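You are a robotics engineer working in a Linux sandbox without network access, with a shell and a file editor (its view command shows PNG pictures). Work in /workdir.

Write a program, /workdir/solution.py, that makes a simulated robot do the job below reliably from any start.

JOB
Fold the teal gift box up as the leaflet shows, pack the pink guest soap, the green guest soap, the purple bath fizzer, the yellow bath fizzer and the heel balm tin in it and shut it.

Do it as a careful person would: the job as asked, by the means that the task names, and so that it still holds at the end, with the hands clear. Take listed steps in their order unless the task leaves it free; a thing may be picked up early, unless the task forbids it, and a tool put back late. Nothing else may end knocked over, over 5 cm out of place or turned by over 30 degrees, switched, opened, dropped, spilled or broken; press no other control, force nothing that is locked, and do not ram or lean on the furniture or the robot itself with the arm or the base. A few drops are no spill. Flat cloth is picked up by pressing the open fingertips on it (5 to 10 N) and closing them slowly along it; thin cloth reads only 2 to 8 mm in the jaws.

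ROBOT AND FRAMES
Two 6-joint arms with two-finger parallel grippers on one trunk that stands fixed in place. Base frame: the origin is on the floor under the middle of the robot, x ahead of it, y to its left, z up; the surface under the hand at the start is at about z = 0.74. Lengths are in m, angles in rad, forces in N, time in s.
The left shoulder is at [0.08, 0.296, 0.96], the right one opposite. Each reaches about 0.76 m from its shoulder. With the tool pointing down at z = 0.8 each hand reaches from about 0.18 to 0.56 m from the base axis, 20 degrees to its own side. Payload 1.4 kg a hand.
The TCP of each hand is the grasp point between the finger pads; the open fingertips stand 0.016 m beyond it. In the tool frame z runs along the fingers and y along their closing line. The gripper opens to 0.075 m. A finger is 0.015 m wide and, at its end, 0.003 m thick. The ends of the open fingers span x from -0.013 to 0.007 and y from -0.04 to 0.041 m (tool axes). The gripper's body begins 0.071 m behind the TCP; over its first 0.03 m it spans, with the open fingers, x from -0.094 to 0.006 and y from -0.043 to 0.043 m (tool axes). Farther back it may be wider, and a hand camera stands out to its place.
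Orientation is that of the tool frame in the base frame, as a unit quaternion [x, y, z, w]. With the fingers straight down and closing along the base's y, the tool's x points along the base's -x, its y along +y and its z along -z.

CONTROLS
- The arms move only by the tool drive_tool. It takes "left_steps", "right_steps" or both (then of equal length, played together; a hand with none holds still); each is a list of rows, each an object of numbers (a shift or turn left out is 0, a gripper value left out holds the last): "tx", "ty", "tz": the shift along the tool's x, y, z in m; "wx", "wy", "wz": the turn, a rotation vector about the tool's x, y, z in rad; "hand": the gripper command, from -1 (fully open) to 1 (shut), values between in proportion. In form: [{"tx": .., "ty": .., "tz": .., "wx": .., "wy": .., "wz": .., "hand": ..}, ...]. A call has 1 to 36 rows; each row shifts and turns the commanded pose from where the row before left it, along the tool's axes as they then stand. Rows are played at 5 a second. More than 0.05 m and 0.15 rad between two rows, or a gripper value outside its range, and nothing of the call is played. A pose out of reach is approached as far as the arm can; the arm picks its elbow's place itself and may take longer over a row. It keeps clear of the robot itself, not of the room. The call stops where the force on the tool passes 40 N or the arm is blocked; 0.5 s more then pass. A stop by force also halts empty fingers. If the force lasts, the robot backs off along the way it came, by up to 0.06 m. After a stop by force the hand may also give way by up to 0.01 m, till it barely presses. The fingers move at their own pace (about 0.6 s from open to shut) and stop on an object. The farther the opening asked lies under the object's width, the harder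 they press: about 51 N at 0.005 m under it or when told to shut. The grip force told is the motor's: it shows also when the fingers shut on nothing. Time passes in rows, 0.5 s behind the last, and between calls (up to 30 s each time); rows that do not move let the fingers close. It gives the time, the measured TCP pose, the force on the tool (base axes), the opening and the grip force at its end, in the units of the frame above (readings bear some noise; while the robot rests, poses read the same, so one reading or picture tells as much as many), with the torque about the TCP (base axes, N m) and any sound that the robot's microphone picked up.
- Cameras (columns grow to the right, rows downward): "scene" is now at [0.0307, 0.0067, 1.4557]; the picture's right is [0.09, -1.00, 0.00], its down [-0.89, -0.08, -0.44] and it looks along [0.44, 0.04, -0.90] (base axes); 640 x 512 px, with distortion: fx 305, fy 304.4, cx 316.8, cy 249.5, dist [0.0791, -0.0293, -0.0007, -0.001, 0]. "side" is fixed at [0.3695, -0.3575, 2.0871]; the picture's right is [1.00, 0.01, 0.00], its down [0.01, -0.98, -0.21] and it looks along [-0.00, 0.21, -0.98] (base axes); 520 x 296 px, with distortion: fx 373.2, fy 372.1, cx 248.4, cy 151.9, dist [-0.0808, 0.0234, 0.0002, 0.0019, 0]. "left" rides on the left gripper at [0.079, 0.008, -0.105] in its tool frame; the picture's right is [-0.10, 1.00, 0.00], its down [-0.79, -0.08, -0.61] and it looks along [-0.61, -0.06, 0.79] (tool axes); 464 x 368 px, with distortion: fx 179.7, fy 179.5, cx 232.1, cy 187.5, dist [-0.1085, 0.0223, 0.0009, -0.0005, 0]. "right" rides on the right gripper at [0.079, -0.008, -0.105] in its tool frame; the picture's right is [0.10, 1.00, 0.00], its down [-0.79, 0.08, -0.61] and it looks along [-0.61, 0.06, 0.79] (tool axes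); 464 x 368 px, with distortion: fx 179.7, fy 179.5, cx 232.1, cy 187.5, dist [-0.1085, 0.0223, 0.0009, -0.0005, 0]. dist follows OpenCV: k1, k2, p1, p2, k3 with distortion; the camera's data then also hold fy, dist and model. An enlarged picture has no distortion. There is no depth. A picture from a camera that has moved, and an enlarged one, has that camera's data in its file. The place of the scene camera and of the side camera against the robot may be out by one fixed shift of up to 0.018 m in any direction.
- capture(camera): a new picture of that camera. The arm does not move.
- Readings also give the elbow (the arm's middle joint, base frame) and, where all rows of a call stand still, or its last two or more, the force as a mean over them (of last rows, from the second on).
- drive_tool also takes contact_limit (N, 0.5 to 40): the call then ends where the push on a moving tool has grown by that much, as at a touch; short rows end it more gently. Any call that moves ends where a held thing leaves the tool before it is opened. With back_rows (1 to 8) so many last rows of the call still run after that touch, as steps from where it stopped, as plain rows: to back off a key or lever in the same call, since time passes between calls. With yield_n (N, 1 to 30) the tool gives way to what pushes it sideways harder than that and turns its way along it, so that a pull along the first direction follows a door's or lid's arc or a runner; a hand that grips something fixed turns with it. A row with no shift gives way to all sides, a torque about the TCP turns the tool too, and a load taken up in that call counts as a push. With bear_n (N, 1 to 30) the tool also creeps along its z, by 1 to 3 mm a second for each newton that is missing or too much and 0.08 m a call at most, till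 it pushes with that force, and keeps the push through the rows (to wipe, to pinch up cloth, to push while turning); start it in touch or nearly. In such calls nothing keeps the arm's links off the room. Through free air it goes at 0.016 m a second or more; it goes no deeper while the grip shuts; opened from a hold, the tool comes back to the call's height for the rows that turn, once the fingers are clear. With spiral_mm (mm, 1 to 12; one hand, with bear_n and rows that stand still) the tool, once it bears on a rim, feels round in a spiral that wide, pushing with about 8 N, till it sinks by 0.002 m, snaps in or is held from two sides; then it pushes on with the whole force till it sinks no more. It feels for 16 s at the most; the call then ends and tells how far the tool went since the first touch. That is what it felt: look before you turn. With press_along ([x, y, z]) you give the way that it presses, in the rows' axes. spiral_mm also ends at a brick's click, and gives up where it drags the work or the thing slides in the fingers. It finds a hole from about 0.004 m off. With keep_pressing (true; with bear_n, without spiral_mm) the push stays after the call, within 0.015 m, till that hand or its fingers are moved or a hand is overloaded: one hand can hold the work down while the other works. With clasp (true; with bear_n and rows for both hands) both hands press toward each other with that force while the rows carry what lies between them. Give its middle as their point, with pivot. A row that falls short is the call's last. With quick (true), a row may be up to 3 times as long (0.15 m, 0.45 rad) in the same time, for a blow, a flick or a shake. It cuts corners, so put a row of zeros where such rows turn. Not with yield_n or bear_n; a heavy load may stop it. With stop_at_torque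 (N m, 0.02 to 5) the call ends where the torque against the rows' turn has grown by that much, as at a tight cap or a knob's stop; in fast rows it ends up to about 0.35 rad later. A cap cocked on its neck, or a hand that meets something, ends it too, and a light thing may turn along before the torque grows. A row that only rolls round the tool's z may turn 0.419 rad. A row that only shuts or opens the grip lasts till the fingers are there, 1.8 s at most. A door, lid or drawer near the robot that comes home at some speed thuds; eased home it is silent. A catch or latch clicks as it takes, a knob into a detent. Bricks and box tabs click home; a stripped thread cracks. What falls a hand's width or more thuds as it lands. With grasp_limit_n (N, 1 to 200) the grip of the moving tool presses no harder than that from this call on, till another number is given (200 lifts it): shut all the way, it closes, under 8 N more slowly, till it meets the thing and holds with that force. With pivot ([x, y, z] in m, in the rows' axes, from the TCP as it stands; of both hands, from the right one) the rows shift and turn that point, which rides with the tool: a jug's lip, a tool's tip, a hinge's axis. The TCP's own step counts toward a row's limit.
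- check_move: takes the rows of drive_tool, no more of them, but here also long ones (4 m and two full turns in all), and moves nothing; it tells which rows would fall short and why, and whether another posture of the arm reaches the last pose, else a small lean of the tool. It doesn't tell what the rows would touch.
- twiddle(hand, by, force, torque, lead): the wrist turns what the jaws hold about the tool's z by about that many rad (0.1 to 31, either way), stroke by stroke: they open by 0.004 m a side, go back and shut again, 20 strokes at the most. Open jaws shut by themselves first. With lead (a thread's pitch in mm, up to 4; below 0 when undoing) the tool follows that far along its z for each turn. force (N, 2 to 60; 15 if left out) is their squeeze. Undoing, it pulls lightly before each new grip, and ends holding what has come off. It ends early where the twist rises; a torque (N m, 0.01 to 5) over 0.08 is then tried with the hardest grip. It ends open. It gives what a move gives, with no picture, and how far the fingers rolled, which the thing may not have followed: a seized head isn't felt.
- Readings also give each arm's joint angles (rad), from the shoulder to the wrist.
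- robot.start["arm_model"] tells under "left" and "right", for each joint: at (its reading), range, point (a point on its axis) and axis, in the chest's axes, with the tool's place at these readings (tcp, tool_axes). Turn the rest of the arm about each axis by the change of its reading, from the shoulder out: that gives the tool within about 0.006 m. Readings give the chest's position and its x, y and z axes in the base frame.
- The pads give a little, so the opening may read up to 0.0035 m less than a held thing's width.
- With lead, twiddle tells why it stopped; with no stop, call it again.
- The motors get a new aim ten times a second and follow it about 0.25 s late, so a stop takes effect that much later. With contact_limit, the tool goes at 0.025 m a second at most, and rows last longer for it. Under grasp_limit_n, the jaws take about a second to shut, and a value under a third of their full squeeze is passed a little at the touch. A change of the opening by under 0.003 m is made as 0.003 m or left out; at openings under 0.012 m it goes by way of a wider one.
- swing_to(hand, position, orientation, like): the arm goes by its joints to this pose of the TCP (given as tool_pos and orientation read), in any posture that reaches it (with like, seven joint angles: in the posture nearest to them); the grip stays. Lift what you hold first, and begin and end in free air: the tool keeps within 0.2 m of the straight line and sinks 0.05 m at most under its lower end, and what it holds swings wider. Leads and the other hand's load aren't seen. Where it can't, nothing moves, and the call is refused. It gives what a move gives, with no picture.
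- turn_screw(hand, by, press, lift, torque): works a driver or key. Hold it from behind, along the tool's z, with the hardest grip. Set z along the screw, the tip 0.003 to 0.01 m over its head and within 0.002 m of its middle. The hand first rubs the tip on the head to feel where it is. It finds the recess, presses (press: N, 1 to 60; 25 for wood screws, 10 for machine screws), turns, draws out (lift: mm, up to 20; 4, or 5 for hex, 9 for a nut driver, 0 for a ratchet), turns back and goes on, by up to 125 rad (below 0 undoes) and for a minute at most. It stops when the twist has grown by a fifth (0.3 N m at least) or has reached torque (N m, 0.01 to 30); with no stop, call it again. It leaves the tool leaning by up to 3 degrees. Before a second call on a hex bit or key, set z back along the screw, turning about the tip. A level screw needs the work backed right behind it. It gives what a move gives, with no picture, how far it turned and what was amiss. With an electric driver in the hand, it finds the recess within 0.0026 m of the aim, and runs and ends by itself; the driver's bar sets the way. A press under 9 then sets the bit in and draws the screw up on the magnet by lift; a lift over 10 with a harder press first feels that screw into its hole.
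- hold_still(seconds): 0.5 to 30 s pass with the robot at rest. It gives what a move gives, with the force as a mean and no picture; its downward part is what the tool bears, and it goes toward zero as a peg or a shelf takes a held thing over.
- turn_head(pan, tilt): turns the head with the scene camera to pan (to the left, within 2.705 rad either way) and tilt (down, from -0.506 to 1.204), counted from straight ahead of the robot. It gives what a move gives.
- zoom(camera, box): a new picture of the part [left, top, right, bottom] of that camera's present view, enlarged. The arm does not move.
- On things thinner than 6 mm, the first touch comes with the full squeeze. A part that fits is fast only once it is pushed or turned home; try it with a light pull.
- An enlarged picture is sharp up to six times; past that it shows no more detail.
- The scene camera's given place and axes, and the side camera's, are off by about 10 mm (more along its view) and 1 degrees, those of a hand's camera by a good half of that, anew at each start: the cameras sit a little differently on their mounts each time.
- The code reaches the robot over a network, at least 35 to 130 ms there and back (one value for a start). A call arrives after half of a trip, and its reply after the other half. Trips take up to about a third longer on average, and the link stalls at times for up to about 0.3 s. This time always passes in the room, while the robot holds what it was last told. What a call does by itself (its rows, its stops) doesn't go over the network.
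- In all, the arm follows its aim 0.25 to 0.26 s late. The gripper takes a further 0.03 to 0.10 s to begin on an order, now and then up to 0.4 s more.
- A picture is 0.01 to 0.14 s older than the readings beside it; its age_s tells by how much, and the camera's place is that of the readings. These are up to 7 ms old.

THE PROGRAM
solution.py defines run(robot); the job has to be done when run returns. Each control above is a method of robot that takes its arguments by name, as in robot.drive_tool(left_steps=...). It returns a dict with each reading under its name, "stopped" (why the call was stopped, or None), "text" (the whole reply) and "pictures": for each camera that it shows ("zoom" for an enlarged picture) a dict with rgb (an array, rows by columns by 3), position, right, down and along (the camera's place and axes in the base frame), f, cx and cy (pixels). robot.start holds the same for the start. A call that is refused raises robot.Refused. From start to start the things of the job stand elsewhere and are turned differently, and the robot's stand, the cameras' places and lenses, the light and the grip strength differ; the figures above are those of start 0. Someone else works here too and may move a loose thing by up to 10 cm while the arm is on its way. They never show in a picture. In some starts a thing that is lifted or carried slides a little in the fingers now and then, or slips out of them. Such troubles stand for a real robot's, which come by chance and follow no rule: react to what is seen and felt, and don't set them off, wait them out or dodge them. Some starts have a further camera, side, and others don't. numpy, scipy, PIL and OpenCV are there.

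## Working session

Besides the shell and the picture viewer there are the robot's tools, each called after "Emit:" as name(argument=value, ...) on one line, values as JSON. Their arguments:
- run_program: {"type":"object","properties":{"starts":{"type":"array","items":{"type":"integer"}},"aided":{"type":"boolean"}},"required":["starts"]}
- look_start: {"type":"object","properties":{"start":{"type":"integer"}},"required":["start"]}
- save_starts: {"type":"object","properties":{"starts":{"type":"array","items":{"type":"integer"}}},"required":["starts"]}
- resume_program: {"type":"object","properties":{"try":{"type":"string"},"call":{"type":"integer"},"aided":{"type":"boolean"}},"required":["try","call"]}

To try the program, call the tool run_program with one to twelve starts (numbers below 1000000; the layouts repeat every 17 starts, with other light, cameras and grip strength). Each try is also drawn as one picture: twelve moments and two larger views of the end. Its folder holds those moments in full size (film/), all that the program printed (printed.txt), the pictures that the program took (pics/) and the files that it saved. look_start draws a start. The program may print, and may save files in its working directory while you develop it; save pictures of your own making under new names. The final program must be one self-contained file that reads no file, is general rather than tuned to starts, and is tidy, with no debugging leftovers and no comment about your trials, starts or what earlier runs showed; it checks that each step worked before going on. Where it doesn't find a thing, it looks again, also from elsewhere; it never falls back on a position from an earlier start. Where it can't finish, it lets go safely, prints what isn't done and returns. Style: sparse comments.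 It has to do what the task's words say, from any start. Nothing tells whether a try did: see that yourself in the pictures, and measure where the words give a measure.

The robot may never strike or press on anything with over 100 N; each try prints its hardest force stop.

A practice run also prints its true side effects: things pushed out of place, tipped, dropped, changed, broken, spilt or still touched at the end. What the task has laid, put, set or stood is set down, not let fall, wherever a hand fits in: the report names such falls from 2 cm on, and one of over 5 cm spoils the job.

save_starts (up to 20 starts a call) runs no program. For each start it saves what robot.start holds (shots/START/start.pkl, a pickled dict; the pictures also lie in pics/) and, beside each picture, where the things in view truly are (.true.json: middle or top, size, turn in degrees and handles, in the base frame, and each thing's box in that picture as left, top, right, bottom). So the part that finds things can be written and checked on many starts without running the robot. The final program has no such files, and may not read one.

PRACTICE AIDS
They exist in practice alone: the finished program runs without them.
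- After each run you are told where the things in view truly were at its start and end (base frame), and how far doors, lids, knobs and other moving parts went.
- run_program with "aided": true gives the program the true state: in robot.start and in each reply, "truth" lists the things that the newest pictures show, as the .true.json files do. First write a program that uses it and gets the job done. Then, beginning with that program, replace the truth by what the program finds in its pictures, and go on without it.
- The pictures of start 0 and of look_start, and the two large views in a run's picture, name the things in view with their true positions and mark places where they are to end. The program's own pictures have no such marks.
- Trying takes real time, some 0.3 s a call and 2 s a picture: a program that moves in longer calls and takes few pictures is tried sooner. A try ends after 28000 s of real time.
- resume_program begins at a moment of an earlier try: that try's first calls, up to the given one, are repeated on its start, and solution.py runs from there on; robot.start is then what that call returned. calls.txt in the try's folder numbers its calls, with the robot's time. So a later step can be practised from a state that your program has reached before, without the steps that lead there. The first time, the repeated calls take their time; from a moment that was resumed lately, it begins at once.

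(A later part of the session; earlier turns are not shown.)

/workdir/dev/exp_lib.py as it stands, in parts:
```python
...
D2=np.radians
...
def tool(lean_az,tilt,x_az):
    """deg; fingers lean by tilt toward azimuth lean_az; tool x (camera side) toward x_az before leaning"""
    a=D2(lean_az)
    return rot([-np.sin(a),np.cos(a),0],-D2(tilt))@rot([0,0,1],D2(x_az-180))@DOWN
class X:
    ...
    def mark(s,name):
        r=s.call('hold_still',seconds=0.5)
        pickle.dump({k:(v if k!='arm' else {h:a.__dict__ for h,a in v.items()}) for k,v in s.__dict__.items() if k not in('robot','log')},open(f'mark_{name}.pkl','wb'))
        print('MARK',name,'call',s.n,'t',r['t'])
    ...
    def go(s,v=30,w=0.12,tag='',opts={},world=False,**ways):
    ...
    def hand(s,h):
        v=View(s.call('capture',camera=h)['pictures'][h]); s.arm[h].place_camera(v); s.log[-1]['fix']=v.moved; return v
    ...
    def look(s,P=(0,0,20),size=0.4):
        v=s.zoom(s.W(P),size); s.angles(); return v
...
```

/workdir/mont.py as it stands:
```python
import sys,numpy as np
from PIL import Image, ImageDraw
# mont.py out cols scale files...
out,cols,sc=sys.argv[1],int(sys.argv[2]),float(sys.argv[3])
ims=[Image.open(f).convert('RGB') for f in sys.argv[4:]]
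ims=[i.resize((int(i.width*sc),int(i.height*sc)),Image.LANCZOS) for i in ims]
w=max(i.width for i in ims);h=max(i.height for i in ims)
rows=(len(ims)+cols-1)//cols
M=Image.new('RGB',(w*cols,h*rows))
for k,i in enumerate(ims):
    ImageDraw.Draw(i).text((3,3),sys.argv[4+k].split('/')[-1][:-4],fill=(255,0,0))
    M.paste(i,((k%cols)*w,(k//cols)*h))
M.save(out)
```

```bash
cd /workdir; cat dev/base.py dev/arm.py dev/view.py
```

```text
import numpy as np
import cv2
from scipy.ndimage import map_coordinates
from scipy.spatial.transform import Rotation as Rot

HANDS = ('left', 'right')
TABLE = 0.74
TIP = np.array([0.001, 0.0, 0.016])
DOWN = np.diag([-1.0, 1.0, -1.0])


def unit(v):
    v = np.asarray(v, float)
    return v / np.linalg.norm(v)


def rot(axis, angle):
    return cv2.Rodrigues(unit(axis) * float(angle))[0]


def turn(vector):
    return cv2.Rodrigues(np.array(vector, float))[0]


def rotvec(R):
    return Rot.from_matrix(R).as_rotvec()


class Chain:
    """Kinematics of one arm."""

    def __init__(self, model, chest):
        keep = [i for i, a in enumerate(model['axis']) if np.linalg.norm(a) > 0.5]
        self.keep = keep
        self.at = np.array(model['at'])[keep]
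        self.lo, self.hi = np.array(model['range'])[keep].T
        self.points = np.array(model['point'])[keep] + chest
        self.axes = np.array([unit(model['axis'][i]) for i in keep])
        self.tcp = np.array(model['tcp']) + chest
        u, _, vt = np.linalg.svd(np.array(model['tool_axes']).T)
        self.R = u @ vt

    def forward(self, q):
        R, t = np.eye(3), np.zeros(3)
        points, axes = np.empty((6, 3)), np.empty((6, 3))
        for i in range(6):
            points[i], axes[i] = R @ self.points[i] + t, R @ self.axes[i]
            Q = cv2.Rodrigues(axes[i] * (q[i] - self.at[i]))[0]
            R, t = Q @ R, Q @ (t - points[i]) + points[i]
        return R @ self.tcp + t, R @ self.R, points, axes

    def inverse(self, p, R, q):
        q = np.array(q, float)
        for _ in range(40):
            pq, Rq, points, axes = self.forward(q)
            e = np.r_[p - pq, 0.2 * cv2.Rodrigues(R @ Rq.T)[0].ravel()]
            miss = np.linalg.norm(e)
            if miss < 1e-4:
                break
            J = np.vstack([np.cross(axes, pq - points).T, 0.2 * axes.T])
            dq = np.linalg.solve(J.T @ J + 1e-4 * np.eye(6), J.T @ e)
            q = np.clip(q + dq * min(1, 0.4 / np.abs(dq).max()), self.lo, self.hi)
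        return q, miss


HULL = np.array([[2, -1, 11, 6], [19, -1, -11, 18], [-14, 0, -36, 15], [-23, 0, -56, 17], [-90, -5, -45, 16],
                 [-15, 40, -74, 18], [-8, -36, -72, 15], [-60, 33, -83, 19], [-83, -30, -80, 22],
                 [-43, -10, -130, 31], [-46, -2, -169, 42], [87, 7, -117, 23], [40, 1, -103, 10],
                 [69, 1, 77, 43], [51, 1, 36, 37], [2, 2, 5, 58], [59, 0, -1, 36], [118, -1, -3, 35]]) / 1000
HULL_LINK = np.array([0] * 13 + [1] * 3 + [2] * 2)


def gap_to_trunk(balls):
    reach = np.hypot(np.maximum(balls[:, 0] - 0.1475, 0), np.maximum(balls[:, 2] - 0.848, 0))
    return (reach - HULL[:, 3]).min() - 0.008


def gap_between(a, b):
    return (np.linalg.norm(a[:, None] - b, axis=2) - HULL[:, 3:] - HULL[:, 3]).min() + 0.019


class Arm(Chain):
    """One arm, with a model of how far its hand truly is from where it is read.

    The error is linear in joint offsets, a shift and lean of the arm's foot, sag under its own
    weight, link lengths, and the seat of the hand camera."""

    MASSES = np.array([1.47, 0.98, 0.47, 0.40, 0.65])
    STIFFNESS = np.array([80.0, 80.0, 80.0, 20.0, 12.0, 12.0])
    OWN = 17

    def __init__(self, name, start):
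        super().__init__(start['arm_model'][name], np.array(start['chest position']))
        self.name = name
        self.shoulder = self.points[0].copy()
        self.info = np.eye(self.OWN + 6)
        self.sum = np.zeros(self.OWN + 6)
        self.sum[11:15] = 1.0
        self.error = self.sum.copy()
        self.update(start)
        self.aim = self.read

    def update(self, reply):
        h = self.name
        self.read = (np.array(reply[h + '_tool_pos']), Rot.from_quat(reply[h + '_orientation']).as_matrix())
        self.q = np.array(reply[h + '_joint angles'])[self.keep]
        self.force = np.array(reply.get(h + '_mean force', reply[h + '_contact_force']))
        self.width = reply[h + '_grip_width']

    def basis(self, q):
        p, R, P, A = self.forward(q)
        centres = np.array([(P[1] + P[2]) / 2, (P[2] + P[3]) / 2, P[4], P[5], p + R @ [-0.04, 0, -0.08]])
        weights = np.outer(self.MASSES, [0, 0, -9.81])
        load = [np.cross(centres[j - 1:] - P[j], weights[j - 1:]).sum(0) @ A[j] for j in range(1, 5)]
        J = np.vstack([np.cross(A, p - P).T, A.T])
        E = np.eye(3)
        return np.c_[0.03 * J,
                     0.015 * np.vstack([E, 0 * E]),
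                     0.02 * np.vstack([np.cross(E, p - P[0]).T, E])[:, :2],
                     J[:, 1:5] * load * [0.0008, 0.001, 0.003, 0.003],
                     0.004 * np.vstack([np.c_[P[2] - P[1], P[3] - P[2]], np.zeros((3, 2))])]

    def offset(self, q):
        d = self.basis(q) @ self.error[:self.OWN]
        return d[:3], turn(d[3:])

    @property
    def pose(self):
        """Where the TCP truly is."""
        d, D = self.offset(self.q)
        return self.read[0] + d, D @ self.read[1]

    @property
    def tip(self):
        p, R = self.pose
        return p + R @ TIP

    def aim_for(self, p, R, q, push=None):
        """The command that truly brings the TCP to this pose and makes the tip push with this force,
        the joint angles there and the shortfall."""
        for _ in range(2):
            d, D = self.offset(q)
            aim = p - d, D.T @ R
            q, miss = self.inverse(*aim, q)
        if push is not None and np.any(push):
            at, Q, P, A = self.forward(q)
            to, S = self.forward(q + np.cross(A, at + Q @ TIP - P) @ push / self.STIFFNESS)[:2]
            aim = aim[0] + to - at, S @ Q.T @ aim[1]
        return aim, q, miss

    def hull(self, q):
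        """Centres of the balls (HULL) that stand for the hand, the wrist and the forearm."""
        p, R, P, A = self.forward(q)
        out = np.sign(A[4] @ (P[4] - P[3])) * A[4]
        down = np.cross(out, A[3])
        back = unit(P[2] - P[3])
        origins = np.array([p, P[3], P[3]])
        frames = np.array([R * [1, 1 if self.name == 'left' else -1, 1],
                           np.c_[out, A[3], down * np.sign(down @ (P[4] - P[3]))],
                           np.c_[back, A[3], np.cross(back, A[3])]])
        return origins[HULL_LINK] + np.einsum('kij,kj->ki', frames[HULL_LINK], HULL[:, :3])

    def camera_basis(self, view):
        p, R = self.read
        B = self.basis(self.q)
        B[:3] += np.cross(B[3:].T, view.given[0] - p).T
        return np.c_[B, np.block([[0.005 * R, 0 * R], [0 * R, 0.011 * R]])]

    def place_camera(self, view):
        view.shift(self.camera_basis(view) @ self.error)

    def learn(self, A, y, cov):
        W = np.linalg.inv(cov)
        self.info += A.T @ W @ A
        self.sum += A.T @ W @ y
        self.error = np.linalg.solve(self.info, self.sum)

    def learn_seat(self, view, pixels):
        """Takes in where the hand camera sees the tips of its own open fingers."""
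        p, R = self.read
        corners = p + np.array([[0.0062, s * (self.width / 2 + 0.0013), 0.0157] for s in (-1, 1)]) @ R.T
        seat = self.camera_basis(view)
        seat[:, :self.OWN] = 0

        def seen(e):
            view.shift(seat @ e)
            return view.project(corners)[0].ravel()

        e = np.zeros(len(self.error))
        for _ in range(3):
            A = np.array([(seen(e + 0.01 * d) - seen(e)) / 0.01 for d in np.eye(len(e))]).T
            y = pixels.ravel() - seen(e) + A @ e
            e = np.linalg.solve(A.T @ A + 0.2 * np.eye(len(e)), A.T @ y)
        self.learn(A, y, np.eye(4) * (view.f / 900) ** 2)


class View:
    """A picture and the camera that took it."""

    def __init__(self, picture):
        self.rgb = np.asarray(picture['rgb']).astype(np.float32)
        self.f, self.cx, self.cy = picture['f'], picture['cx'], picture['cy']
        self.fy = picture.get('fy', self.f)
        self.dist = np.array(picture.get('dist', np.zeros(5)), float)
        u, _, vt = np.linalg.svd(np.c_[picture['right'], picture['down'], picture['along']])
        self.given = np.array(picture['position'], float), u @ vt
        self.shift(np.zeros(6))

    def shift(self, d):
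        self.moved = np.array(d)
        self.p, self.R = self.given[0] + d[:3], turn(d[3:]) @ self.given[1]

    def project(self, P):
        d = (np.atleast_2d(P) - self.p) @ self.R
        z = np.maximum(d[:, 2], 1e-3)
        x, y = d[:, 0] / z, d[:, 1] / z
        r2 = x * x + y * y
        k1, k2, p1, p2, _ = self.dist
        k = 1 + k1 * r2 + k2 * r2 * r2
        u = self.cx + self.f * (x * k + 2 * p1 * x * y + p2 * (r2 + 2 * x * x))
        v = self.cy + self.fy * (y * k + p1 * (r2 + 2 * y * y) + 2 * p2 * x * y)
        h, w = self.rgb.shape[:2]
        return np.c_[u, v], (d[:, 2] > 0.02) & (r2 < 4) & (u > 2) & (v > 2) & (u < w - 3) & (v < h - 3)

    def on_plane(self, pixels, z):
        K = np.array([[self.f, 0, self.cx], [0, self.fy, self.cy], [0, 0, 1]])
        n = cv2.undistortPoints(np.array(pixels, float).reshape(-1, 1, 2), K, self.dist).reshape(-1, 2)
        rays = np.c_[n, np.ones(len(n))] @ self.R.T
        return self.p + rays * ((z - self.p[2]) / rays[:, 2])[:, None]


def sample(image, uv):
    return map_coordinates(image, [uv[..., 1], uv[..., 0]], order=1, cval=0)


def fingertips(view):
    """Pixels of the two open fingertips in an enlarged hand picture, or None."""
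    light = cv2.GaussianBlur(view.rgb.max(2), (0, 0), 1.0)
    h, w = light.shape
    dark = np.percentile(light, 8)
    rough = light < dark + 0.35 * (np.median(light[:h // 4]) - dark)
    rough = cv2.morphologyEx(rough.astype(np.uint8), cv2.MORPH_OPEN, np.ones((5, 5), np.uint8))
    tips = []
    for left in (0, w // 2):
        n, labels, stats, _ = cv2.connectedComponentsWithStats(rough[:, left:left + w // 2])
        if n < 2:
            return None
        rows, cols = np.nonzero(labels == 1 + stats[1:, cv2.CC_STAT_AREA].argmax())
        top = rows.min()
        if not 12 < top < h - 20:
            return None
        u = cols[rows < top + 3].mean() + left
        v = np.arange(top - 10, top + 8, 0.25)
        line = sample(light, np.c_[np.full(len(v), u), v])
        tips.append([u, v[np.argmax(line < (line[:12].mean() + line[-12:].mean()) / 2)]])
    return np.array(tips)
```

```bash
cd /workdir; cat dev/tmpfit.py dev/exp_lib.py dev/e.py; cat ex.sh mk.sh dry.py
```

```text
from scipy.optimize import least_squares
HALF=np.array([(0,190.1),(31,190.1),(33,193.1),(66,193.1),(68,190.1),(86,190.1),(89,139.4),(93.8,138.9),(130.8,138.9),(141,119),(141,80),(142.9,80),(142.9,-80),(141,-80),(141,-119),(130.8,-138.8),(93.8,-138.8),(88,-139.8),(104,-147.5),(117,-163),(130.2,-188),(130.2,-265),(88,-281),(88,-288),(82.4,-288),(70.7,-331),(0,-331)])/1000
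def outline(step=0.004):
    P,N=[],[]
    for a,b in zip(HALF[:-1],HALF[1:]):
        L=np.linalg.norm(b-a)
        if L<0.01: continue
        for t in np.linspace(0.003/L,1-0.003/L,int((L-0.004)/step)+1):
            for s in(1,-1):
                p=a+(b-a)*t; d=(b-a)/L
                P.append([s*p[0],p[1],0]); N.append([-s*d[1],d[0],0])
    return np.array(P),np.array(N)
def flatfit(v,P,N,ranges=(25,18,12,8,5,3,3)):
    im=v.rgb; T=im[...,2]-im[...,0]; Tn=T/(im[...,2]+im[...,0]+10); x=v.moved.copy(); x0=x.copy()
    for rg in ranges:
        v.shift(x); uv,ok=v.project(P); tg=np.cross(N,[0,0,1])
        t=v.project(P+1e-4*tg)[0]-uv; n=np.c_[t[:,1],-t[:,0]]; n/=np.linalg.norm(n,axis=1)[:,None]+1e-12
        n*=np.sign(((v.project(P+1e-3*N)[0]-uv)*n).sum(1))[:,None]
        s=np.arange(-rg-3,rg+3.01,0.5); U=uv[:,None]+s[None,:,None]*n[:,None]
        pr=sample(T,U); pn=sample(Tn,U)
        g=(pr[:,4:-8]-pr[:,8:-4]); good=(pn[:,:-12]>0.12)&(pn[:,12:]<-0.08)
        gg=g*good; k=np.clip(gg.argmax(1),1,g.shape[1]-2); i=np.arange(len(k)); ok&=gg[i,k]>15
        a,b,d=g[i,k-1],g[i,k],g[i,k+1]
        obs=uv+(s[k+6]+0.5*np.clip(0.5*(a-d)/np.minimum(a-2*b+d,-1e-6),-1,1))[:,None]*n
        def f(x):
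            v.shift(x); return np.r_[((v.project(P[ok])[0]-obs[ok])*n[ok]).sum(1),(x-x0)[:3]/0.01*rg/6,(x-x0)[3:]/0.1*rg/6]
        r=least_squares(f,x,loss='cauchy',f_scale=max(0.4,rg/6),x_scale=0.01); x=r.x
    v.shift(x)
    return x,np.linalg.inv(r.jac.T@r.jac)*0.7**2,ok.sum(),np.median(abs(r.fun))
import json, pickle, os, glob, time
np.set_printoptions(suppress=True,linewidth=200,precision=2)
D2=np.radians
SH={'front wall':'front','right side':'sideN','left side':'sideF','right front ear':'earFN','left front ear':'earFF','right back ear':'earBN','left back ear':'earBF','wall top':'top','inner wall':'inner','back wall':'back','lid':'lid','lid flap':'flap','right lid wing':'wingN','left lid wing':'wingF'}
def tool(lean_az,tilt,x_az):
    """deg; fingers lean by tilt toward azimuth lean_az; tool x (camera side) toward x_az before leaning"""
    a=D2(lean_az)
    return rot([-np.sin(a),np.cos(a),0],-D2(tilt))@rot([0,0,1],D2(x_az-180))@DOWN
class X:
    def __init__(s, robot):
        s.robot=robot; s.r=robot.start; s.log=[]; s.n=0; s.truth={}
        s.arm={h:Arm(h,robot.start) for h in HANDS}
        s.goal={h:(a.tip,a.pose[1]) for h,a in s.arm.items()}
        s.scene_fix=np.zeros(6); s.side=robot.start['pictures'].get('side')
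        s.note(s.r,'start',{})
    def note(s,r,name,kw):
        for t in r.get('truth') or []: s.truth[t['name'].replace('teal gift box','').strip()]=t
        b=s.truth['']; s.bp=np.array([*b['centre'][:2],TABLE]); s.bR=rot([0,0,1],D2(b['yaw']-180))
        s.log.append(dict(name=name,kw=kw,r=r,n=s.n,pose={h:a.pose for h,a in s.arm.items()},aim={h:a.aim for h,a in s.arm.items()}))
    def call(s,name,**kw):
        r=getattr(s.robot,name)(**kw); s.n+=1
        if 'left_tool_pos' in r:
            s.r=r
            for a in s.arm.values(): a.update(r)
        s.note(r,name,kw)
        return r
    def mark(s,name):
        r=s.call('hold_still',seconds=0.5)
        pickle.dump({k:(v if k!='arm' else {h:a.__dict__ for h,a in v.items()}) for k,v in s.__dict__.items() if k not in('robot','log')},open(f'mark_{name}.pkl','wb'))
        print('MARK',name,'call',s.n,'t',r['t'])
    def extra(s,r):
        skip=('t:','left_','right_','chest','head pan','left joints allow','right joints allow')
        return ' | '.join(l for l in r['text'].split('\n') if not l.startswith(skip))
    def W(s,P): return s.bp+s.bR@np.array(P)/1000
    def B(s,p): return s.bR.T@(p-s.bp)*1000
    def show(s,h,tag=''):
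        a=s.arm[h]
        print(f"#{s.n} {tag} {h[0]} B={np.round(s.B(a.tip),1)} err={np.round(s.bR.T@(a.tip-s.goal[h][0])*1000,1)} F={np.round(s.bR.T@a.force,1)} w={a.width}",s.ang(),s.extra(s.r)[:170])
    def rows(s,h,way,v,w):
        a=s.arm[h]; p,R=s.goal[h]; out=[]; q=a.q
        f=a.__dict__.get('push',np.zeros(3))
        for P,Q,*g in way:
            rv=rotvec(R.T@Q); F=s.bR@g[1] if len(g)>1 else np.zeros(3)
            n=max(1,int(np.ceil(max(np.linalg.norm(P-p)/v,np.linalg.norm(rv)/w,np.linalg.norm(F-f)/3)-1e-6)))
            for k in range(1,n+1):
                Rk=R@turn(rv*k/n); pk=p+(P-p)*k/n
                aim,q,miss=a.aim_for(pk-Rk@TIP,Rk,q,f+(F-f)*k/n)
                if miss>1e-3: print('  !! miss',h,round(miss,4),np.round(s.B(pk)),q)
                hl=a.hull(a.inverse(*aim,q)[0]); o=s.arm['left' if h=='right' else 'right']
                gp=gap_to_trunk(hl),gap_between(hl,o.hull(o.inverse(*o.aim,o.q)[0]))
                if min(gp)<0.002: print('  !! gap',h,np.round(s.B(pk)),np.array(gp)*1000)
                row=dict(zip(('tx','ty','tz','wx','wy','wz'),map(float,np.r_[a.aim[1].T@(aim[0]-a.aim[0]),rotvec(a.aim[1].T@aim[1])])))
                if g: row['hand']=float(1-2*g[0]/75)
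                a.aim=aim; out.append(row)
            p,R,f=P,Q,F; a.push=F
        s.goal[h]=(p,R)
        return out
    def go(s,v=30,w=0.12,tag='',opts={},world=False,**ways):
        if not world: ways={h:[(s.W(P),s.bR@Q,*g) for P,Q,*g in way] for h,way in ways.items()}
        else: ways={h:[(np.array(P,float),Q,*g) for P,Q,*g in way] for h,way in ways.items()}
        rows={h:s.rows(h,way,v/1000,w) for h,way in ways.items()}
        n=max(map(len,rows.values()))
        for h in rows: rows[h]+=[{'tx':0.0}]*(n-len(rows[h]))
        for k in range(0,n,36):
            r=s.call('drive_tool',**{h+'_steps':rows[h][k:k+36] for h in rows},**opts)
            if r['stopped']: break
        for h in rows:
            if tag is not None or s.extra(r): s.show(h,tag)
            if r['stopped'] or h+' hand out of reach' in r['text']:
                a=s.arm[h]; a.aim=a.read; a.push=np.zeros(3); s.goal[h]=(a.tip,a.pose[1])
        return r
    def zoom(s,P,size=0.3,cam='scene'):
        v=View(s.cam if cam=='scene' else s.side)
        if cam=='scene': v.shift(s.scene_fix)
        u,w=v.project(P)[0][0]; half=size/2*v.f/((P-v.p)@v.R[:,2])
        H,W=v.rgb.shape[:2]; hv=half*H/W
        u=np.clip(u,half,W-half); w=np.clip(w,hv,H-hv)
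        r=s.call('zoom',camera=cam,box=[int(u-half),int(w-hv),int(u+half),int(w+hv)])
        v=View(r['pictures']['zoom'])
        if cam=='scene': v.shift(s.scene_fix)
        s.log[-1]['fix']=v.moved
        return v
    def hand(s,h):
        v=View(s.call('capture',camera=h)['pictures'][h]); s.arm[h].place_camera(v); s.log[-1]['fix']=v.moved; return v
    def head(s,pan,tilt):
        s.call('turn_head',pan=pan,tilt=tilt)
        s.cam=s.call('capture',camera='scene')['pictures']['scene']
    def angles(s): print('      ',s.ang())
    def ang(s):
        r=s.log[-1]['r']
        T={t['name'].replace('teal gift box','').strip():t for t in r.get('truth') or []}
        b=T.get('')
        return (f"[{b['centre'][0]*1000:.0f} {b['centre'][1]*1000:.0f} {b['yaw']%360-180:.0f} t{b['tilt']}] " if b else '')+' '.join(f"{SH[k]}={t['now']:.0f}" for k,t in sorted(T.items()) if 'now' in t and abs(t['now'])>0.5)
    def look(s,P=(0,0,20),size=0.4):
        v=s.zoom(s.W(P),size); s.angles(); return v
    def calibrate(x):
        x.go(world=True,left=[([0.3,0.35,0.95],DOWN)],right=[([0.3,-0.58,0.93],tool(0,0,135))],tag=None)
        x.head(-0.3,1.05)
        P,N=outline(); P=P@x.bR.T+x.bp+[0,0,0.003]; N=N@x.bR.T
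        x.scene_fix=flatfit(x.zoom(x.W([0,-60,0]),0.7),P,N,(40,25,12,6,3,3))[0]
        poses=dict(right=[([0,-100,120],tool(0,0,200),75),([-60,-200,70],tool(0,25,250),0),([80,-200,70],tool(0,0,110),0),([90,-20,70],tool(90,20,200),0),([-80,0,60],tool(0,30,270),0),([0,90,70],tool(90,30,270),0),([40,0,70],tool(180,10,150),0)],
                   left=[([0,100,100],tool(-45,10,135),75),([-80,90,70],tool(0,25,90),0),([60,90,70],tool(-90,30,180),0),([0,0,70],tool(-60,35,200),0),([-30,20,70],tool(-50,30,60),0),([0,170,70],tool(0,0,200),0)])
        for h in ('right','left'):
            a=x.arm[h]
            for k,ps in enumerate(poses[h]):
                x.go(**{h:[ps,ps]},tag=None)
                if k==0:
                    v=View(x.call('zoom',camera=h,box=[140,115,324,235])['pictures']['zoom'])
                    t=fingertips(v); a.learn_seat(v,t); print(t.ravel(),a.error[-6:])
                v=x.hand(h); pre=v.moved.copy()
                y,cov,n,res=flatfit(v,P,N)
                a.learn(a.camera_basis(v),y,cov+np.diag([0.0007**2]*3+[0.003**2]*3))
                print(h,n,round(res,2),(y-pre)[:3]*1000,np.degrees(y-pre)[3:])
            if h=='right': x.go(right=[([-30,-250,150],tool(0,0,180))],tag=None)
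        x.mark('cal')
def run(robot):
    if RESUME:
        x=X.__new__(X); x.__dict__.update(pickle.load(open('/workdir/runs/'+RESUME,'rb'))); x.robot=robot; x.log=[]
        for h in HANDS:
            a=Arm.__new__(Arm); a.__dict__.update(x.arm[h]); x.arm[h]=a
    else: x=X(robot)
    try: main(x)
    finally: pickle.dump(x.log,open('log.pkl','wb'))
RESUME='010_start0/mark_b.pkl'
def main(x):
  for tilt,xaz,f0 in ((10,285,10),(0,285,12),(0,270,14)):
    RR=tool(0,tilt,xaz)
    Y=-10
    x.look([-110,0,20],0.25)
    x.go(right=[([-150,Y,40],RR,0),([-152,Y,12],RR,0)])
    x.go(right=[([-150,Y,2],RR,0,[0,0,-1.])]*3,v=8)
    x.go(right=[([-145,Y,2],RR,0,[1,0,-0.5])]*3,v=4)
    x.call('zoom',camera='right',box=[170,120,290,220])
    x.look([-110,0,20],0.25)
    x.go(right=[([-145,Y,2],RR,0,[4,0,-1])]*3,v=4)
    x.go(right=[([-145,Y,2],RR,0,[f0,0,-2.])]*3,v=8)
    def at(a):
        c,s=np.cos(D2(a)),np.sin(D2(a)); f=np.interp(a,[20,45,60,90],[f0,5,3,0]); r=np.interp(a,[45,75],[52,42]); t=min(3,a/5)
        return ([-93-r*c,Y,2+r*s],RR,0,[f+t*s,0,t*c-(a<5)])
    for a in (0,5,10,15,20,30,45,60,75,90):
        x.go(right=[at(a)]*2,v=5,tag=f'{a}')
        if a in (20,45): x.hand('left')
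        if a>=20 and x.truth['right side']['now']<5: break
    if a<90: continue
    for amax in (90,110,130,150):
        if amax>90:
            x.go(right=[([-140,Y,15],RR,0)]+[(at(a)[0],RR,0) for a in range(70,amax+1,10)]+[at(amax)]*2,v=5,tag=f'{amax}')
        x.go(right=[(at(a)[0],RR,0) for a in range(amax,80,-10)]+[([-120,Y,25],RR,0),([-150,Y,8],RR,0)],v=8,tag='released')
        x.call('hold_still',seconds=10); x.angles()
        x.look([-90,0,20],0.3)
    x.mark('a'); return
#!/bin/bash
/workdir/mk.sh base.py arm.py view.py tmpfit.py exp_lib.py e.py
#!/bin/bash
cd /workdir/dev; cat "$@" > ../solution.py
import runpy,pickle,numpy as np,sys,os
os.chdir('/tmp')
G=runpy.run_path('/workdir/solution.py'); G=G['run'].__globals__
X=G['X']
def call(s,name,**kw):
    s.n+=1
    for a in s.arm.values():
        a.read=a.aim; a.q=a.inverse(*a.aim,a.q)[0]
    r=dict(text='',stopped=None,t=0); s.log.append(dict(r=r)); return r
X.call=call
for m in('zoom','hand','look','mark','show','angles','head'): setattr(X,m,lambda *a,**k:None)
class R: start=pickle.load(open('/workdir/shots/0/start.pkl','rb'))
G['run'](R)
```

```bash
cd /workdir; ls runs/014_start0 runs/014_start0/pics | head -80; cat runs/014_start0/printed.txt | cut -c1-220
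```

```text
runs/014_start0:
calls.txt
film
film.png
log.pkl
pics
printed.txt
solution.py

runs/014_start0/pics:
057_zoom.json
057_zoom.png
062_zoom.json
062_zoom.png
063_zoom.json
063_zoom.png
072_left.json
072_left.png
073_zoom.json
073_zoom.png
078_zoom.json
078_zoom.png
079_zoom.json
079_zoom.png
089_left.json
089_left.png
090_zoom.json
090_zoom.png
095_zoom.json
095_zoom.png
096_zoom.json
096_zoom.png
105_left.json
105_left.png
       [422 -142 -11 t0] 
#43  r B=[-153.1  -10.8   12.2] err=[-1.1 -0.8  0.2] F=[-0.2 -0.   0.8] w=0.0 [422 -142 -11 t0]  
#44  r B=[-152.1  -10.6    2.3] err=[-2.1 -0.6  0.3] F=[-0.8 -0.6  5.2] w=0.0 [422 -142 -11 t0]  
#45  r B=[-145.    -9.2    2.6] err=[ 0.2 -0.2  0.6] F=[-1.6 -1.6  1.2] w=0.0 [422 -143 -11 t0]  
       [422 -143 -11 t0] 
#48  r B=[-143.8  -10.2    2.7] err=[ 1.2 -0.2  0.7] F=[-3.1 -0.4  2. ] w=0.0 [422 -143 -11 t0]  
#49  r B=[-121.3    0.9   11.2] err=[29.4  1.   9.2] F=[-1.4 -0.6  0.4] w=0.0 [427 -146 -8 t0]  
#50 0 r B=[-108.3   -1.6   15.4] err=[36.7  8.4 13.4] F=[ 0.4  1.  -0.1] w=0.0 [427 -146 -8 t0]  
#51 5 r B=[-105.3   -1.1   22.6] err=[39.5  8.9 16.1] F=[-0.9  0.1 -0.9] w=0.0 [427 -146 -8 t0]  
#52 10 r B=[-102.5   -0.2   29.1] err=[41.7  9.8 18.1] F=[-0.9 -0.3 -2.1] w=0.0 [427 -146 -8 t0]  
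#53 15 r B=[-98.6   1.7  36. ] err=[44.6 11.7 20.5] F=[-0.5  0.1 -0.5] w=0.0 [427 -146 -8 t0]  
#54 20 r B=[-95.6   1.2  40.7] err=[46.3 11.2 20.9] F=[ 0.2 -1.1 -0.1] w=0.0 [427 -146 -8 t0]  
       [427 -146 -8 t0] 
#57  r B=[-150.6   -9.3   12.1] err=[1.4 0.7 0.1] F=[1.3 1.1 1.2] w=0.0 [427 -146 -8 t0]  
#58  r B=[-149.5  -11.     1.3] err=[ 0.5 -1.  -0.7] F=[-1.1 -0.6  1.9] w=0.0 [427 -146 -8 t0]  
#59  r B=[-144.4  -10.9    2.1] err=[ 0.6 -0.9  0.1] F=[-3.4 -1.7  1.8] w=0.0 [427 -146 -8 t0]  
       [427 -146 -8 t0] 
#62  r B=[-144.2  -11.7    2.5] err=[ 1.7 -1.6  0.5] F=[-2.7  0.3  0.3] w=0.0 [428 -146 -8 t0]  
#63  r B=[-142.   -11.6    5.3] err=[ 13.6 -15.1   3.3] F=[-6.6 -2.  -0.2] w=0.0 [438 -150 -4 t0] sideN=3 
#64 0 r B=[-141.9  -12.     6.6] err=[ 12.4 -12.4   4.6] F=[-4.9 -0.8 -2.2] w=0.0 [447 -153 -1 t0] sideN=4 
#65 5 r B=[-141.2  -10.6   12.1] err=[  9.9 -11.4   5.6] F=[-4.4 -0.6 -2.9] w=0.0 [453 -156 2 t0] sideN=9 
#66 10 r B=[-80.7   9.4  36.3] err=[65.6 15.8 25.3] F=[ 0.5  0.8 -0.7] w=0.0 [455 -157 3 t0]  
#67 15 r B=[-72.5   5.6  44. ] err=[70.7 15.6 28.5] F=[-0.5 -0.3 -0.2] w=0.0 [455 -157 3 t0]  
#68 20 r B=[-70.1   5.4  48. ] err=[71.8 15.4 28.3] F=[-0.3 -0.1 -0.2] w=0.0 [455 -157 3 t0]  
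       [455 -157 3 t0] 
#71  r B=[-150.1  -11.3   12.8] err=[ 1.9 -1.3  0.8] F=[-1.6  0.1  0.9] w=0.0 [455 -157 3 t0]  
#72  r B=[-150.3  -10.7    2. ] err=[-0.3 -0.7 -0. ] F=[-0.3  0.3  1.1] w=0.0 [455 -157 3 t0]  
#73  r B=[-144.6  -10.4    2.3] err=[ 0.4 -0.4  0.3] F=[-1.5  0.9  0.6] w=0.0 [455 -157 3 t0]  
       [455 -157 3 t0] 
#76  r B=[-143.7  -11.1    2.9] err=[ 1.3 -1.1  0.9] F=[-4.8  0.1  0.5] w=0.0 [455 -157 3 t0]  
#77  r B=[-141.5  -13.9    6.3] err=[ 9.5 -7.9  4.3] F=[-9.7 -1.4 -1. ] w=0.0 [461 -158 4 t0] sideN=3 
#78 0 r B=[-140.7  -13.6    9.2] err=[ 9.3 -7.6  7.2] F=[-8.  -2.  -0.2] w=0.0 [466 -159 5 t0] sideN=6 
#79 5 r B=[-139.4  -14.1   14. ] err=[11.5 -8.2  7.5] F=[-8.3 -1.4 -2.8] w=0.0 [472 -160 6 t0] sideN=11 
#80 10 r B=[-139.2  -12.4   16.7] err=[10.1 -9.1  5.7] F=[-7.7 -1.2 -3.4] w=0.0 [477 -161 8 t0] sideN=14 
#81 15 r B=[-60.6   7.8  53.7] err=[85.8 14.8 38.2] F=[ 2.3  0.1 -1.4] w=0.0 [480 -161 9 t0]  
#82 20 r B=[-53.6   3.1  57.8] err=[88.3 13.1 38. ] F=[-1.4 -0.2  0.1] w=0.0 [480 -161 9 t0]  
```

View /workdir/start0/pics/000_scene.png

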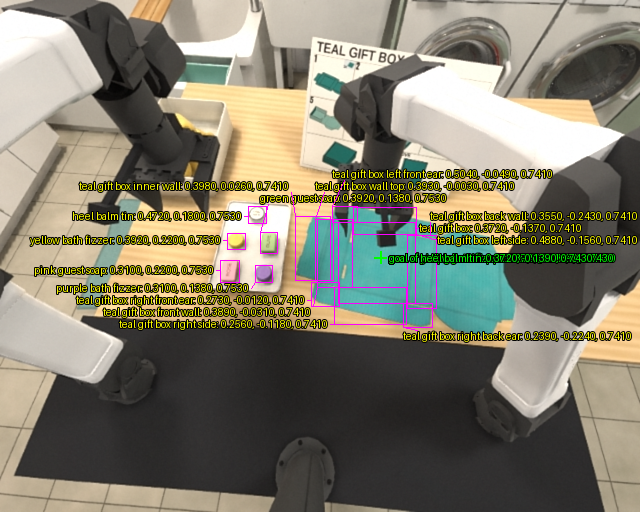

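```bash
cd /workdir; python mont.py pics/m.png 3 1 runs/014_start0/pics/078_zoom.png runs/014_start0/pics/079_zoom.png runs/014_start0/pics/089_left.png runs/014_start0/pics/095_zoom.png runs/014_start0/pics/096_zoom.png runs/014_start0/pics/062_zoom.png; cat start0/pics/000_scene.json | head -50; ls shots/0 shots/0/pics; python -c "
import json
d=json.load(open('shots/0/pics/000_scene.true.json'))
for t in (d if isinstance(d,list) else d['things']): print(t)
" | cut -c1-420
```

```text
{"position": [0.0307, 0.0067, 1.4557], "right": [0.0868, -0.9962, 0.0], "down": [-0.8931, -0.0778, -0.4431], "along": [0.4414, 0.0385, -0.8965], "f": 305.0, "cx": 316.8, "cy": 249.5, "fy": 304.4, "dist": [0.0791, -0.0293, -0.0007, -0.001, 0], "model": "radial", "age_s": 0.025}shots/0:
pics
start.pkl

shots/0/pics:
000_left.json
000_left.png
000_left.true.json
000_right.json
000_right.png
000_right.true.json
000_scene.json
000_scene.png
000_scene.true.json
000_side.json
000_side.png
000_side.true.json
{'name': 'teal gift box', 'centre': [0.372, -0.137, 0.741], 'size': [0.183, 0.163, 0.003], 'yaw': 171.0, 'tilt': 0, 'foot_top_z': [0.74, 0.743], 'box': [338, 222, 415, 303]}
{'name': 'pink guest soap', 'centre': [0.31, 0.22, 0.753], 'size': [0.036, 0.054, 0.019], 'yaw': -87.0, 'tilt': 0, 'foot_top_z': [0.744, 0.763], 'box': [220, 260, 239, 282]}
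{'name': 'teal gift box inside', 'top': [0.372, -0.139, 0.743], 'size': [0.156, 0.126], 'yaw': 171.0}
{'name': 'green guest soap', 'centre': [0.392, 0.138, 0.753], 'size': [0.036, 0.054, 0.019], 'yaw': -87.0, 'tilt': 0, 'foot_top_z': [0.744, 0.763], 'box': [260, 232, 277, 253]}
{'name': 'purple bath fizzer', 'centre': [0.31, 0.138, 0.753], 'size': [0.04, 0.04, 0.019], 'yaw': -90.0, 'tilt': 0, 'foot_top_z': [0.744, 0.763], 'box': [255, 265, 272, 282]}
{'name': 'yellow bath fizzer', 'centre': [0.392, 0.22, 0.753], 'size': [0.04, 0.04, 0.019], 'yaw': -90.0, 'tilt': 0, 'foot_top_z': [0.744, 0.763], 'box': [227, 233, 245, 249]}
{'name': 'heel balm tin', 'centre': [0.472, 0.18, 0.753], 'size': [0.042, 0.042, 0.018], 'yaw': -90.0, 'tilt': 0, 'foot_top_z': [0.744, 0.762], 'box': [248, 206, 266, 223]}
{'name': 'teal gift box front wall', 'centre': [0.389, -0.031, 0.741], 'moves': 'turns', 'axis': [0.99, -0.16, 0.0], 'pivot': [0.385, -0.056, 0.741], 'now': -0.0, 'shut_open': [90.0, 0.0], 'box': [317, 219, 352, 287]}
{'name': 'teal gift box right side', 'centre': [0.256, -0.118, 0.741], 'moves': 'turns', 'axis': [0.16, 0.99, 0.0], 'pivot': [0.281, -0.122, 0.741], 'now': 0.0, 'shut_open': [90.0, 0.0], 'box': [334, 287, 406, 324]}
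{'name': 'teal gift box right front ear', 'centre': [0.273, -0.012, 0.741], 'handles': [[0.281, 0.009, 0.741]], 'moves': 'turns', 'axis': [0.99, -0.16, 0.0], 'pivot': [0.268, -0.041, 0.741], 'now': -0.0, 'shut_open': [90.0, 0.0], 'box': [311, 282, 339, 306]}
{'name': 'teal gift box wall top', 'centre': [0.393, -0.003, 0.741], 'moves': 'turns', 'axis': [0.99, -0.16, 0.0], 'pivot': [0.393, -0.006, 0.741], 'now': -0.0, 'shut_open': [90.0, 0.0], 'box': [315, 219, 333, 280]}
{'name': 'teal gift box inner wall', 'centre': [0.398, 0.026, 0.741], 'handles': [[0.401, 0.042, 0.741]], 'moves': 'turns', 'axis': [0.99, -0.16, 0.0], 'pivot': [0.394, 0.001, 0.741], 'now': -0.0, 'shut_open': [90.0, 0.0], 'box': [295, 216, 330, 280]}
{'name': 'teal gift box back wall', 'centre': [0.355, -0.243, 0.741], 'moves': 'turns', 'axis': [-0.99, 0.16, 0.0], 'pivot': [0.359, -0.218, 0.741], 'now': -0.0, 'shut_open': [90.0, 0.0], 'box': [407, 235, 436, 308]}
{'name': 'teal gift box right back ear', 'centre': [0.239, -0.224, 0.741], 'handles': [[0.24, -0.246, 0.741]], 'moves': 'turns', 'axis': [-0.99, 0.16, 0.0], 'pivot': [0.243, -0.196, 0.741], 'now': 0.0, 'shut_open': [90.0, 0.0], 'box': [403, 303, 432, 327]}
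{'name': 'teal gift box left side', 'centre': [0.488, -0.156, 0.741], 'moves': 'turns', 'axis': [-0.16, -0.99, 0.0], 'pivot': [0.462, -0.151, 0.741], 'now': 0.0, 'shut_open': [90.0, 0.0], 'box': [353, 207, 416, 234]}
{'name': 'teal gift box left front ear', 'centre': [0.504, -0.049, 0.741], 'handles': [[0.498, -0.025, 0.741]], 'moves': 'turns', 'axis': [0.99, -0.16, 0.0], 'pivot': [0.5, -0.078, 0.741], 'now': -0.0, 'shut_open': [90.0, 0.0], 'box': [332, 206, 357, 222]}
```

View /workdir/pics/m.png

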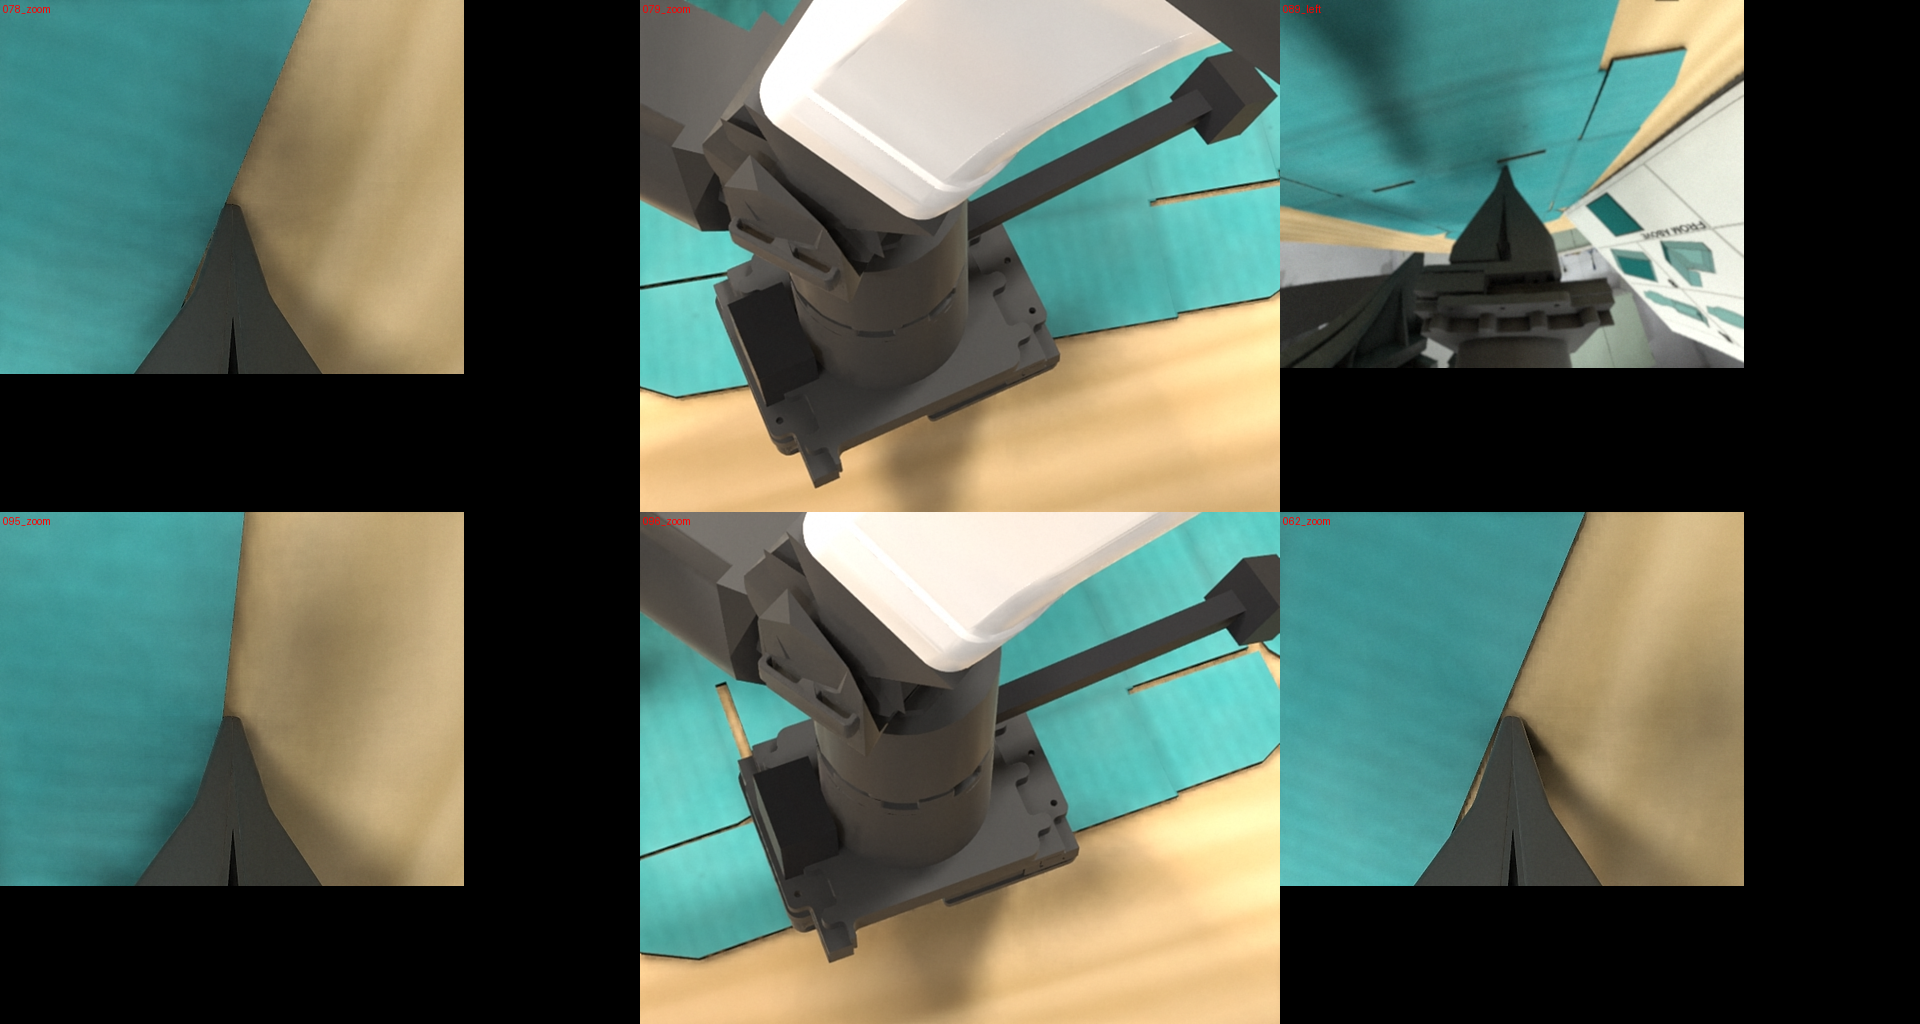

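```bash
cd /workdir; cat > dev/e.py <<'EOF'
RESUME='010_start0/mark_b.pkl'
def main(x):
  Y=50
  for f0,step,roll in ((4,15,0),(6,15,0),(6,8,1),(8,20,0),(3,8,1)):
    RR=tool(0,0,270)
    x.look([-110,0,20],0.35)
    x.go(right=[([-150,Y,60],RR,0),([-152,Y,12],RR,0)],tag=None)
    x.go(right=[([-150,Y,2],RR,0,[0,0,-2.])]*3+[([-145,Y,2],RR,0,[1.5,0,-1.5])]*3+[([-145,Y,2],RR,0,[f0,0,-2.5])]*2,v=5,tag=f'touch {f0} {step} {roll}')
    def at(a,f=f0,r=52):
        c,s=np.cos(D2(a)),np.sin(D2(a))
        return ([-93-r*c,Y,2+r*s],tool(180,min(a,15)*roll,270),0,[f*c,0,-f*s])
    x.go(right=[at(a) for a in np.arange(step,61,step)],v=30,w=0.145,tag='up')
    x.hand('left')
    x.go(right=[at(60,0,70)],tag='off')
    if x.truth['right side']['now']>8: break
  x.mark('a')
EOF
./ex.sh; python dry.py
```

```text
  !! gap right [-122.    5.   60.] [102.63   1.51]
  !! gap right [-136.   27.   60.] [ 90.88 -20.83]
  !! gap right [-150.   50.   60.] [ 79.64 -23.82]
  !! gap right [-151.   50.   36.] [ 72.   -19.61]
  !! gap right [-152.   50.   12.] [69.67 -3.97]
  !! gap right [-151.   50.    9.] [69.82 -0.67]
  !! gap right [-151.   50.    5.] [69.96  0.36]
  !! gap right [-150.   50.    2.] [70.09  1.11]
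  !! gap right [-150.   50.    2.] [70.09  1.11]
  !! gap right [-150.   50.    2.] [70.09  1.11]
  !! gap right [-145.   50.    2.] [80.44 -5.78]
  !! gap right [-145.   50.    2.] [80.44 -5.78]
  !! gap right [-145.   50.    2.] [80.44 -5.78]
  !! gap right [-145.   50.    2.] [87.95 -8.58]
  !! gap right [-145.   50.    2.] [87.95 -8.58]
  !! gap right [-143.   50.   15.] [ 90.41 -19.3 ]
  !! gap right [-138.   50.   28.] [ 93.72 -29.37]
  !! gap right [-130.   50.   39.] [100.04 -37.76]
  !! gap right [-119.   50.   47.] [108.47 -39.95]
  !! gap right [-123.   50.   55.] [104.3  -45.46]
  !! gap right [-128.   50.   63.] [101.14 -41.47]
  !! gap right [-150.   50.   60.] [ 79.64 -23.82]
  !! gap right [-151.   50.   36.] [ 72.   -19.61]
  !! gap right [-152.   50.   12.] [69.67 -3.97]
  !! gap right [-151.   50.    9.] [69.82 -0.67]
  !! gap right [-151.   50.    5.] [69.96  0.36]
  !! gap right [-150.   50.    2.] [70.09  1.11]
  !! gap right [-150.   50.    2.] [70.09  1.11]
  !! gap right [-150.   50.    2.] [70.09  1.11]
  !! gap right [-145.   50.    2.] [80.44 -5.78]
  !! gap right [-145.   50.    2.] [80.44 -5.78]
  !! gap right [-145.   50.    2.] [80.44 -5.78]
  !! gap right [-145.   50.    2.] [87.52 -8.62]
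  !! gap right [-145.   50.    2.] [ 94.61 -11.2 ]
  !! gap right [-145.   50.    2.] [ 94.61 -11.2 ]
  !! gap right [-143.   50.   15.] [ 96.38 -22.49]
  !! gap right [-138.   50.   28.] [ 98.6  -30.93]
  !! gap right [-130.   50.   39.] [103.39 -37.16]
  !! gap right [-119.   50.   47.] [110.04 -37.58]
  !! gap right [-123.   50.   55.] [104.94 -45.09]
  !! gap right [-128.   50.   63.] [101.14 -41.47]
  !! gap right [-150.   50.   60.] [ 79.64 -23.82]
  !! gap right [-151.   50.   36.] [ 72.   -19.61]
  !! gap right [-152.   50.   12.] [69.67 -3.97]
  !! gap right [-151.   50.    9.] [69.82 -0.67]
  !! gap right [-151.   50.    5.] [69.96  0.36]
  !! gap right [-150.   50.    2.] [70.09  1.11]
  !! gap right [-150.   50.    2.] [70.09  1.11]
  !! gap right [-150.   50.    2.] [70.09  1.11]
  !! gap right [-145.   50.    2.] [80.44 -5.78]
  !! gap right [-145.   50.    2.] [80.44 -5.78]
  !! gap right [-145.   50.    2.] [80.44 -5.78]
  !! gap right [-145.   50.    2.] [87.52 -8.62]
  !! gap right [-145.   50.    2.] [ 94.61 -11.2 ]
  !! gap right [-145.   50.    2.] [ 94.61 -11.2 ]
  !! gap right [-144.   50.    9.] [109.44 -26.27]
  !! gap right [-143.   50.   16.] [121.36 -41.71]
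  !! gap right [-141.   50.   23.] [122.63 -46.08]
  !! gap right [-137.   50.   30.] [124.64 -49.41]
  !! gap right [-133.   50.   35.] [127.33 -50.39]
  !! gap right [-128.   50.   41.] [130.6  -48.25]
  !! gap right [-122.   50.   45.] [134.31 -44.07]
  !! gap right [-125.   50.   54.] [128.82 -44.47]
  !! gap right [-128.   50.   63.] [124.74 -36.19]
  !! gap right [-135.   50.   62.] [109.84 -33.57]
  !! gap right [-143.   50.   61.] [ 94.8  -44.42]
  !! gap right [-150.   50.   60.] [ 79.64 -23.81]
  !! gap right [-151.   50.   36.] [ 72.   -19.61]
  !! gap right [-152.   50.   12.] [69.67 -3.97]
  !! gap right [-151.   50.    9.] [69.82 -0.67]
  !! gap right [-151.   50.    5.] [69.96  0.36]
  !! gap right [-150.   50.    2.] [70.09  1.11]
  !! gap right [-150.   50.    2.] [70.09  1.11]
  !! gap right [-150.   50.    2.] [70.09  1.11]
  !! gap right [-145.   50.    2.] [80.44 -5.78]
  !! gap right [-145.   50.    2.] [80.44 -5.78]
  !! gap right [-145.   50.    2.] [80.44 -5.78]
  !! gap right [-145.   50.    2.] [87.37 -8.63]
  !! gap right [-145.   50.    2.] [ 94.32 -11.22]
  !! gap right [-145.   50.    2.] [101.27 -13.48]
  !! gap right [-145.   50.    2.] [101.27 -13.48]
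  !! gap right [-142.   50.   20.] [102.51 -27.9 ]
  !! gap right [-133.   50.   35.] [105.47 -35.38]
  !! gap right [-119.   50.   47.] [111.62 -35.07]
  !! gap right [-122.   50.   52.] [107.45 -42.32]
  !! gap right [-125.   50.   57.] [103.93 -45.27]
  !! gap right [-128.   50.   63.] [101.15 -41.47]
  !! gap right [-150.   50.   60.] [ 79.64 -23.82]
  !! gap right [-151.   50.   36.] [ 72.   -19.61]
  !! gap right [-152.   50.   12.] [69.67 -3.97]
  !! gap right [-151.   50.    9.] [69.82 -0.67]
  !! gap right [-151.   50.    5.] [69.96  0.36]
  !! gap right [-150.   50.    2.] [70.09  1.11]
  !! gap right [-150.   50.    2.] [70.09  1.11]
  !! gap right [-150.   50.    2.] [70.09  1.11]
  !! gap right [-145.   50.    2.] [80.44 -5.78]
  !! gap right [-145.   50.    2.] [80.44 -5.78]
  !! gap right [-145.   50.    2.] [80.44 -5.78]
  !! gap right [-145.   50.    2.] [84.63 -7.15]
  !! gap right [-145.   50.    2.] [84.63 -7.15]
  !! gap right [-144.   50.    9.] [ 99.54 -23.37]
  !! gap right [-143.   50.   16.] [111.82 -36.86]
  !! gap right [-141.   50.   23.] [113.77 -42.61]
  !! gap right [-137.   50.   30.] [116.7  -47.96]
  !! gap right [-133.   50.   35.] [120.5 -51.7]
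  !! gap right [-128.   50.   41.] [125.01 -51.1 ]
  !! gap right [-122.   50.   45.] [130.08 -46.53]
  !! gap right [-128.   50.   63.] [124.74 -36.17]
```

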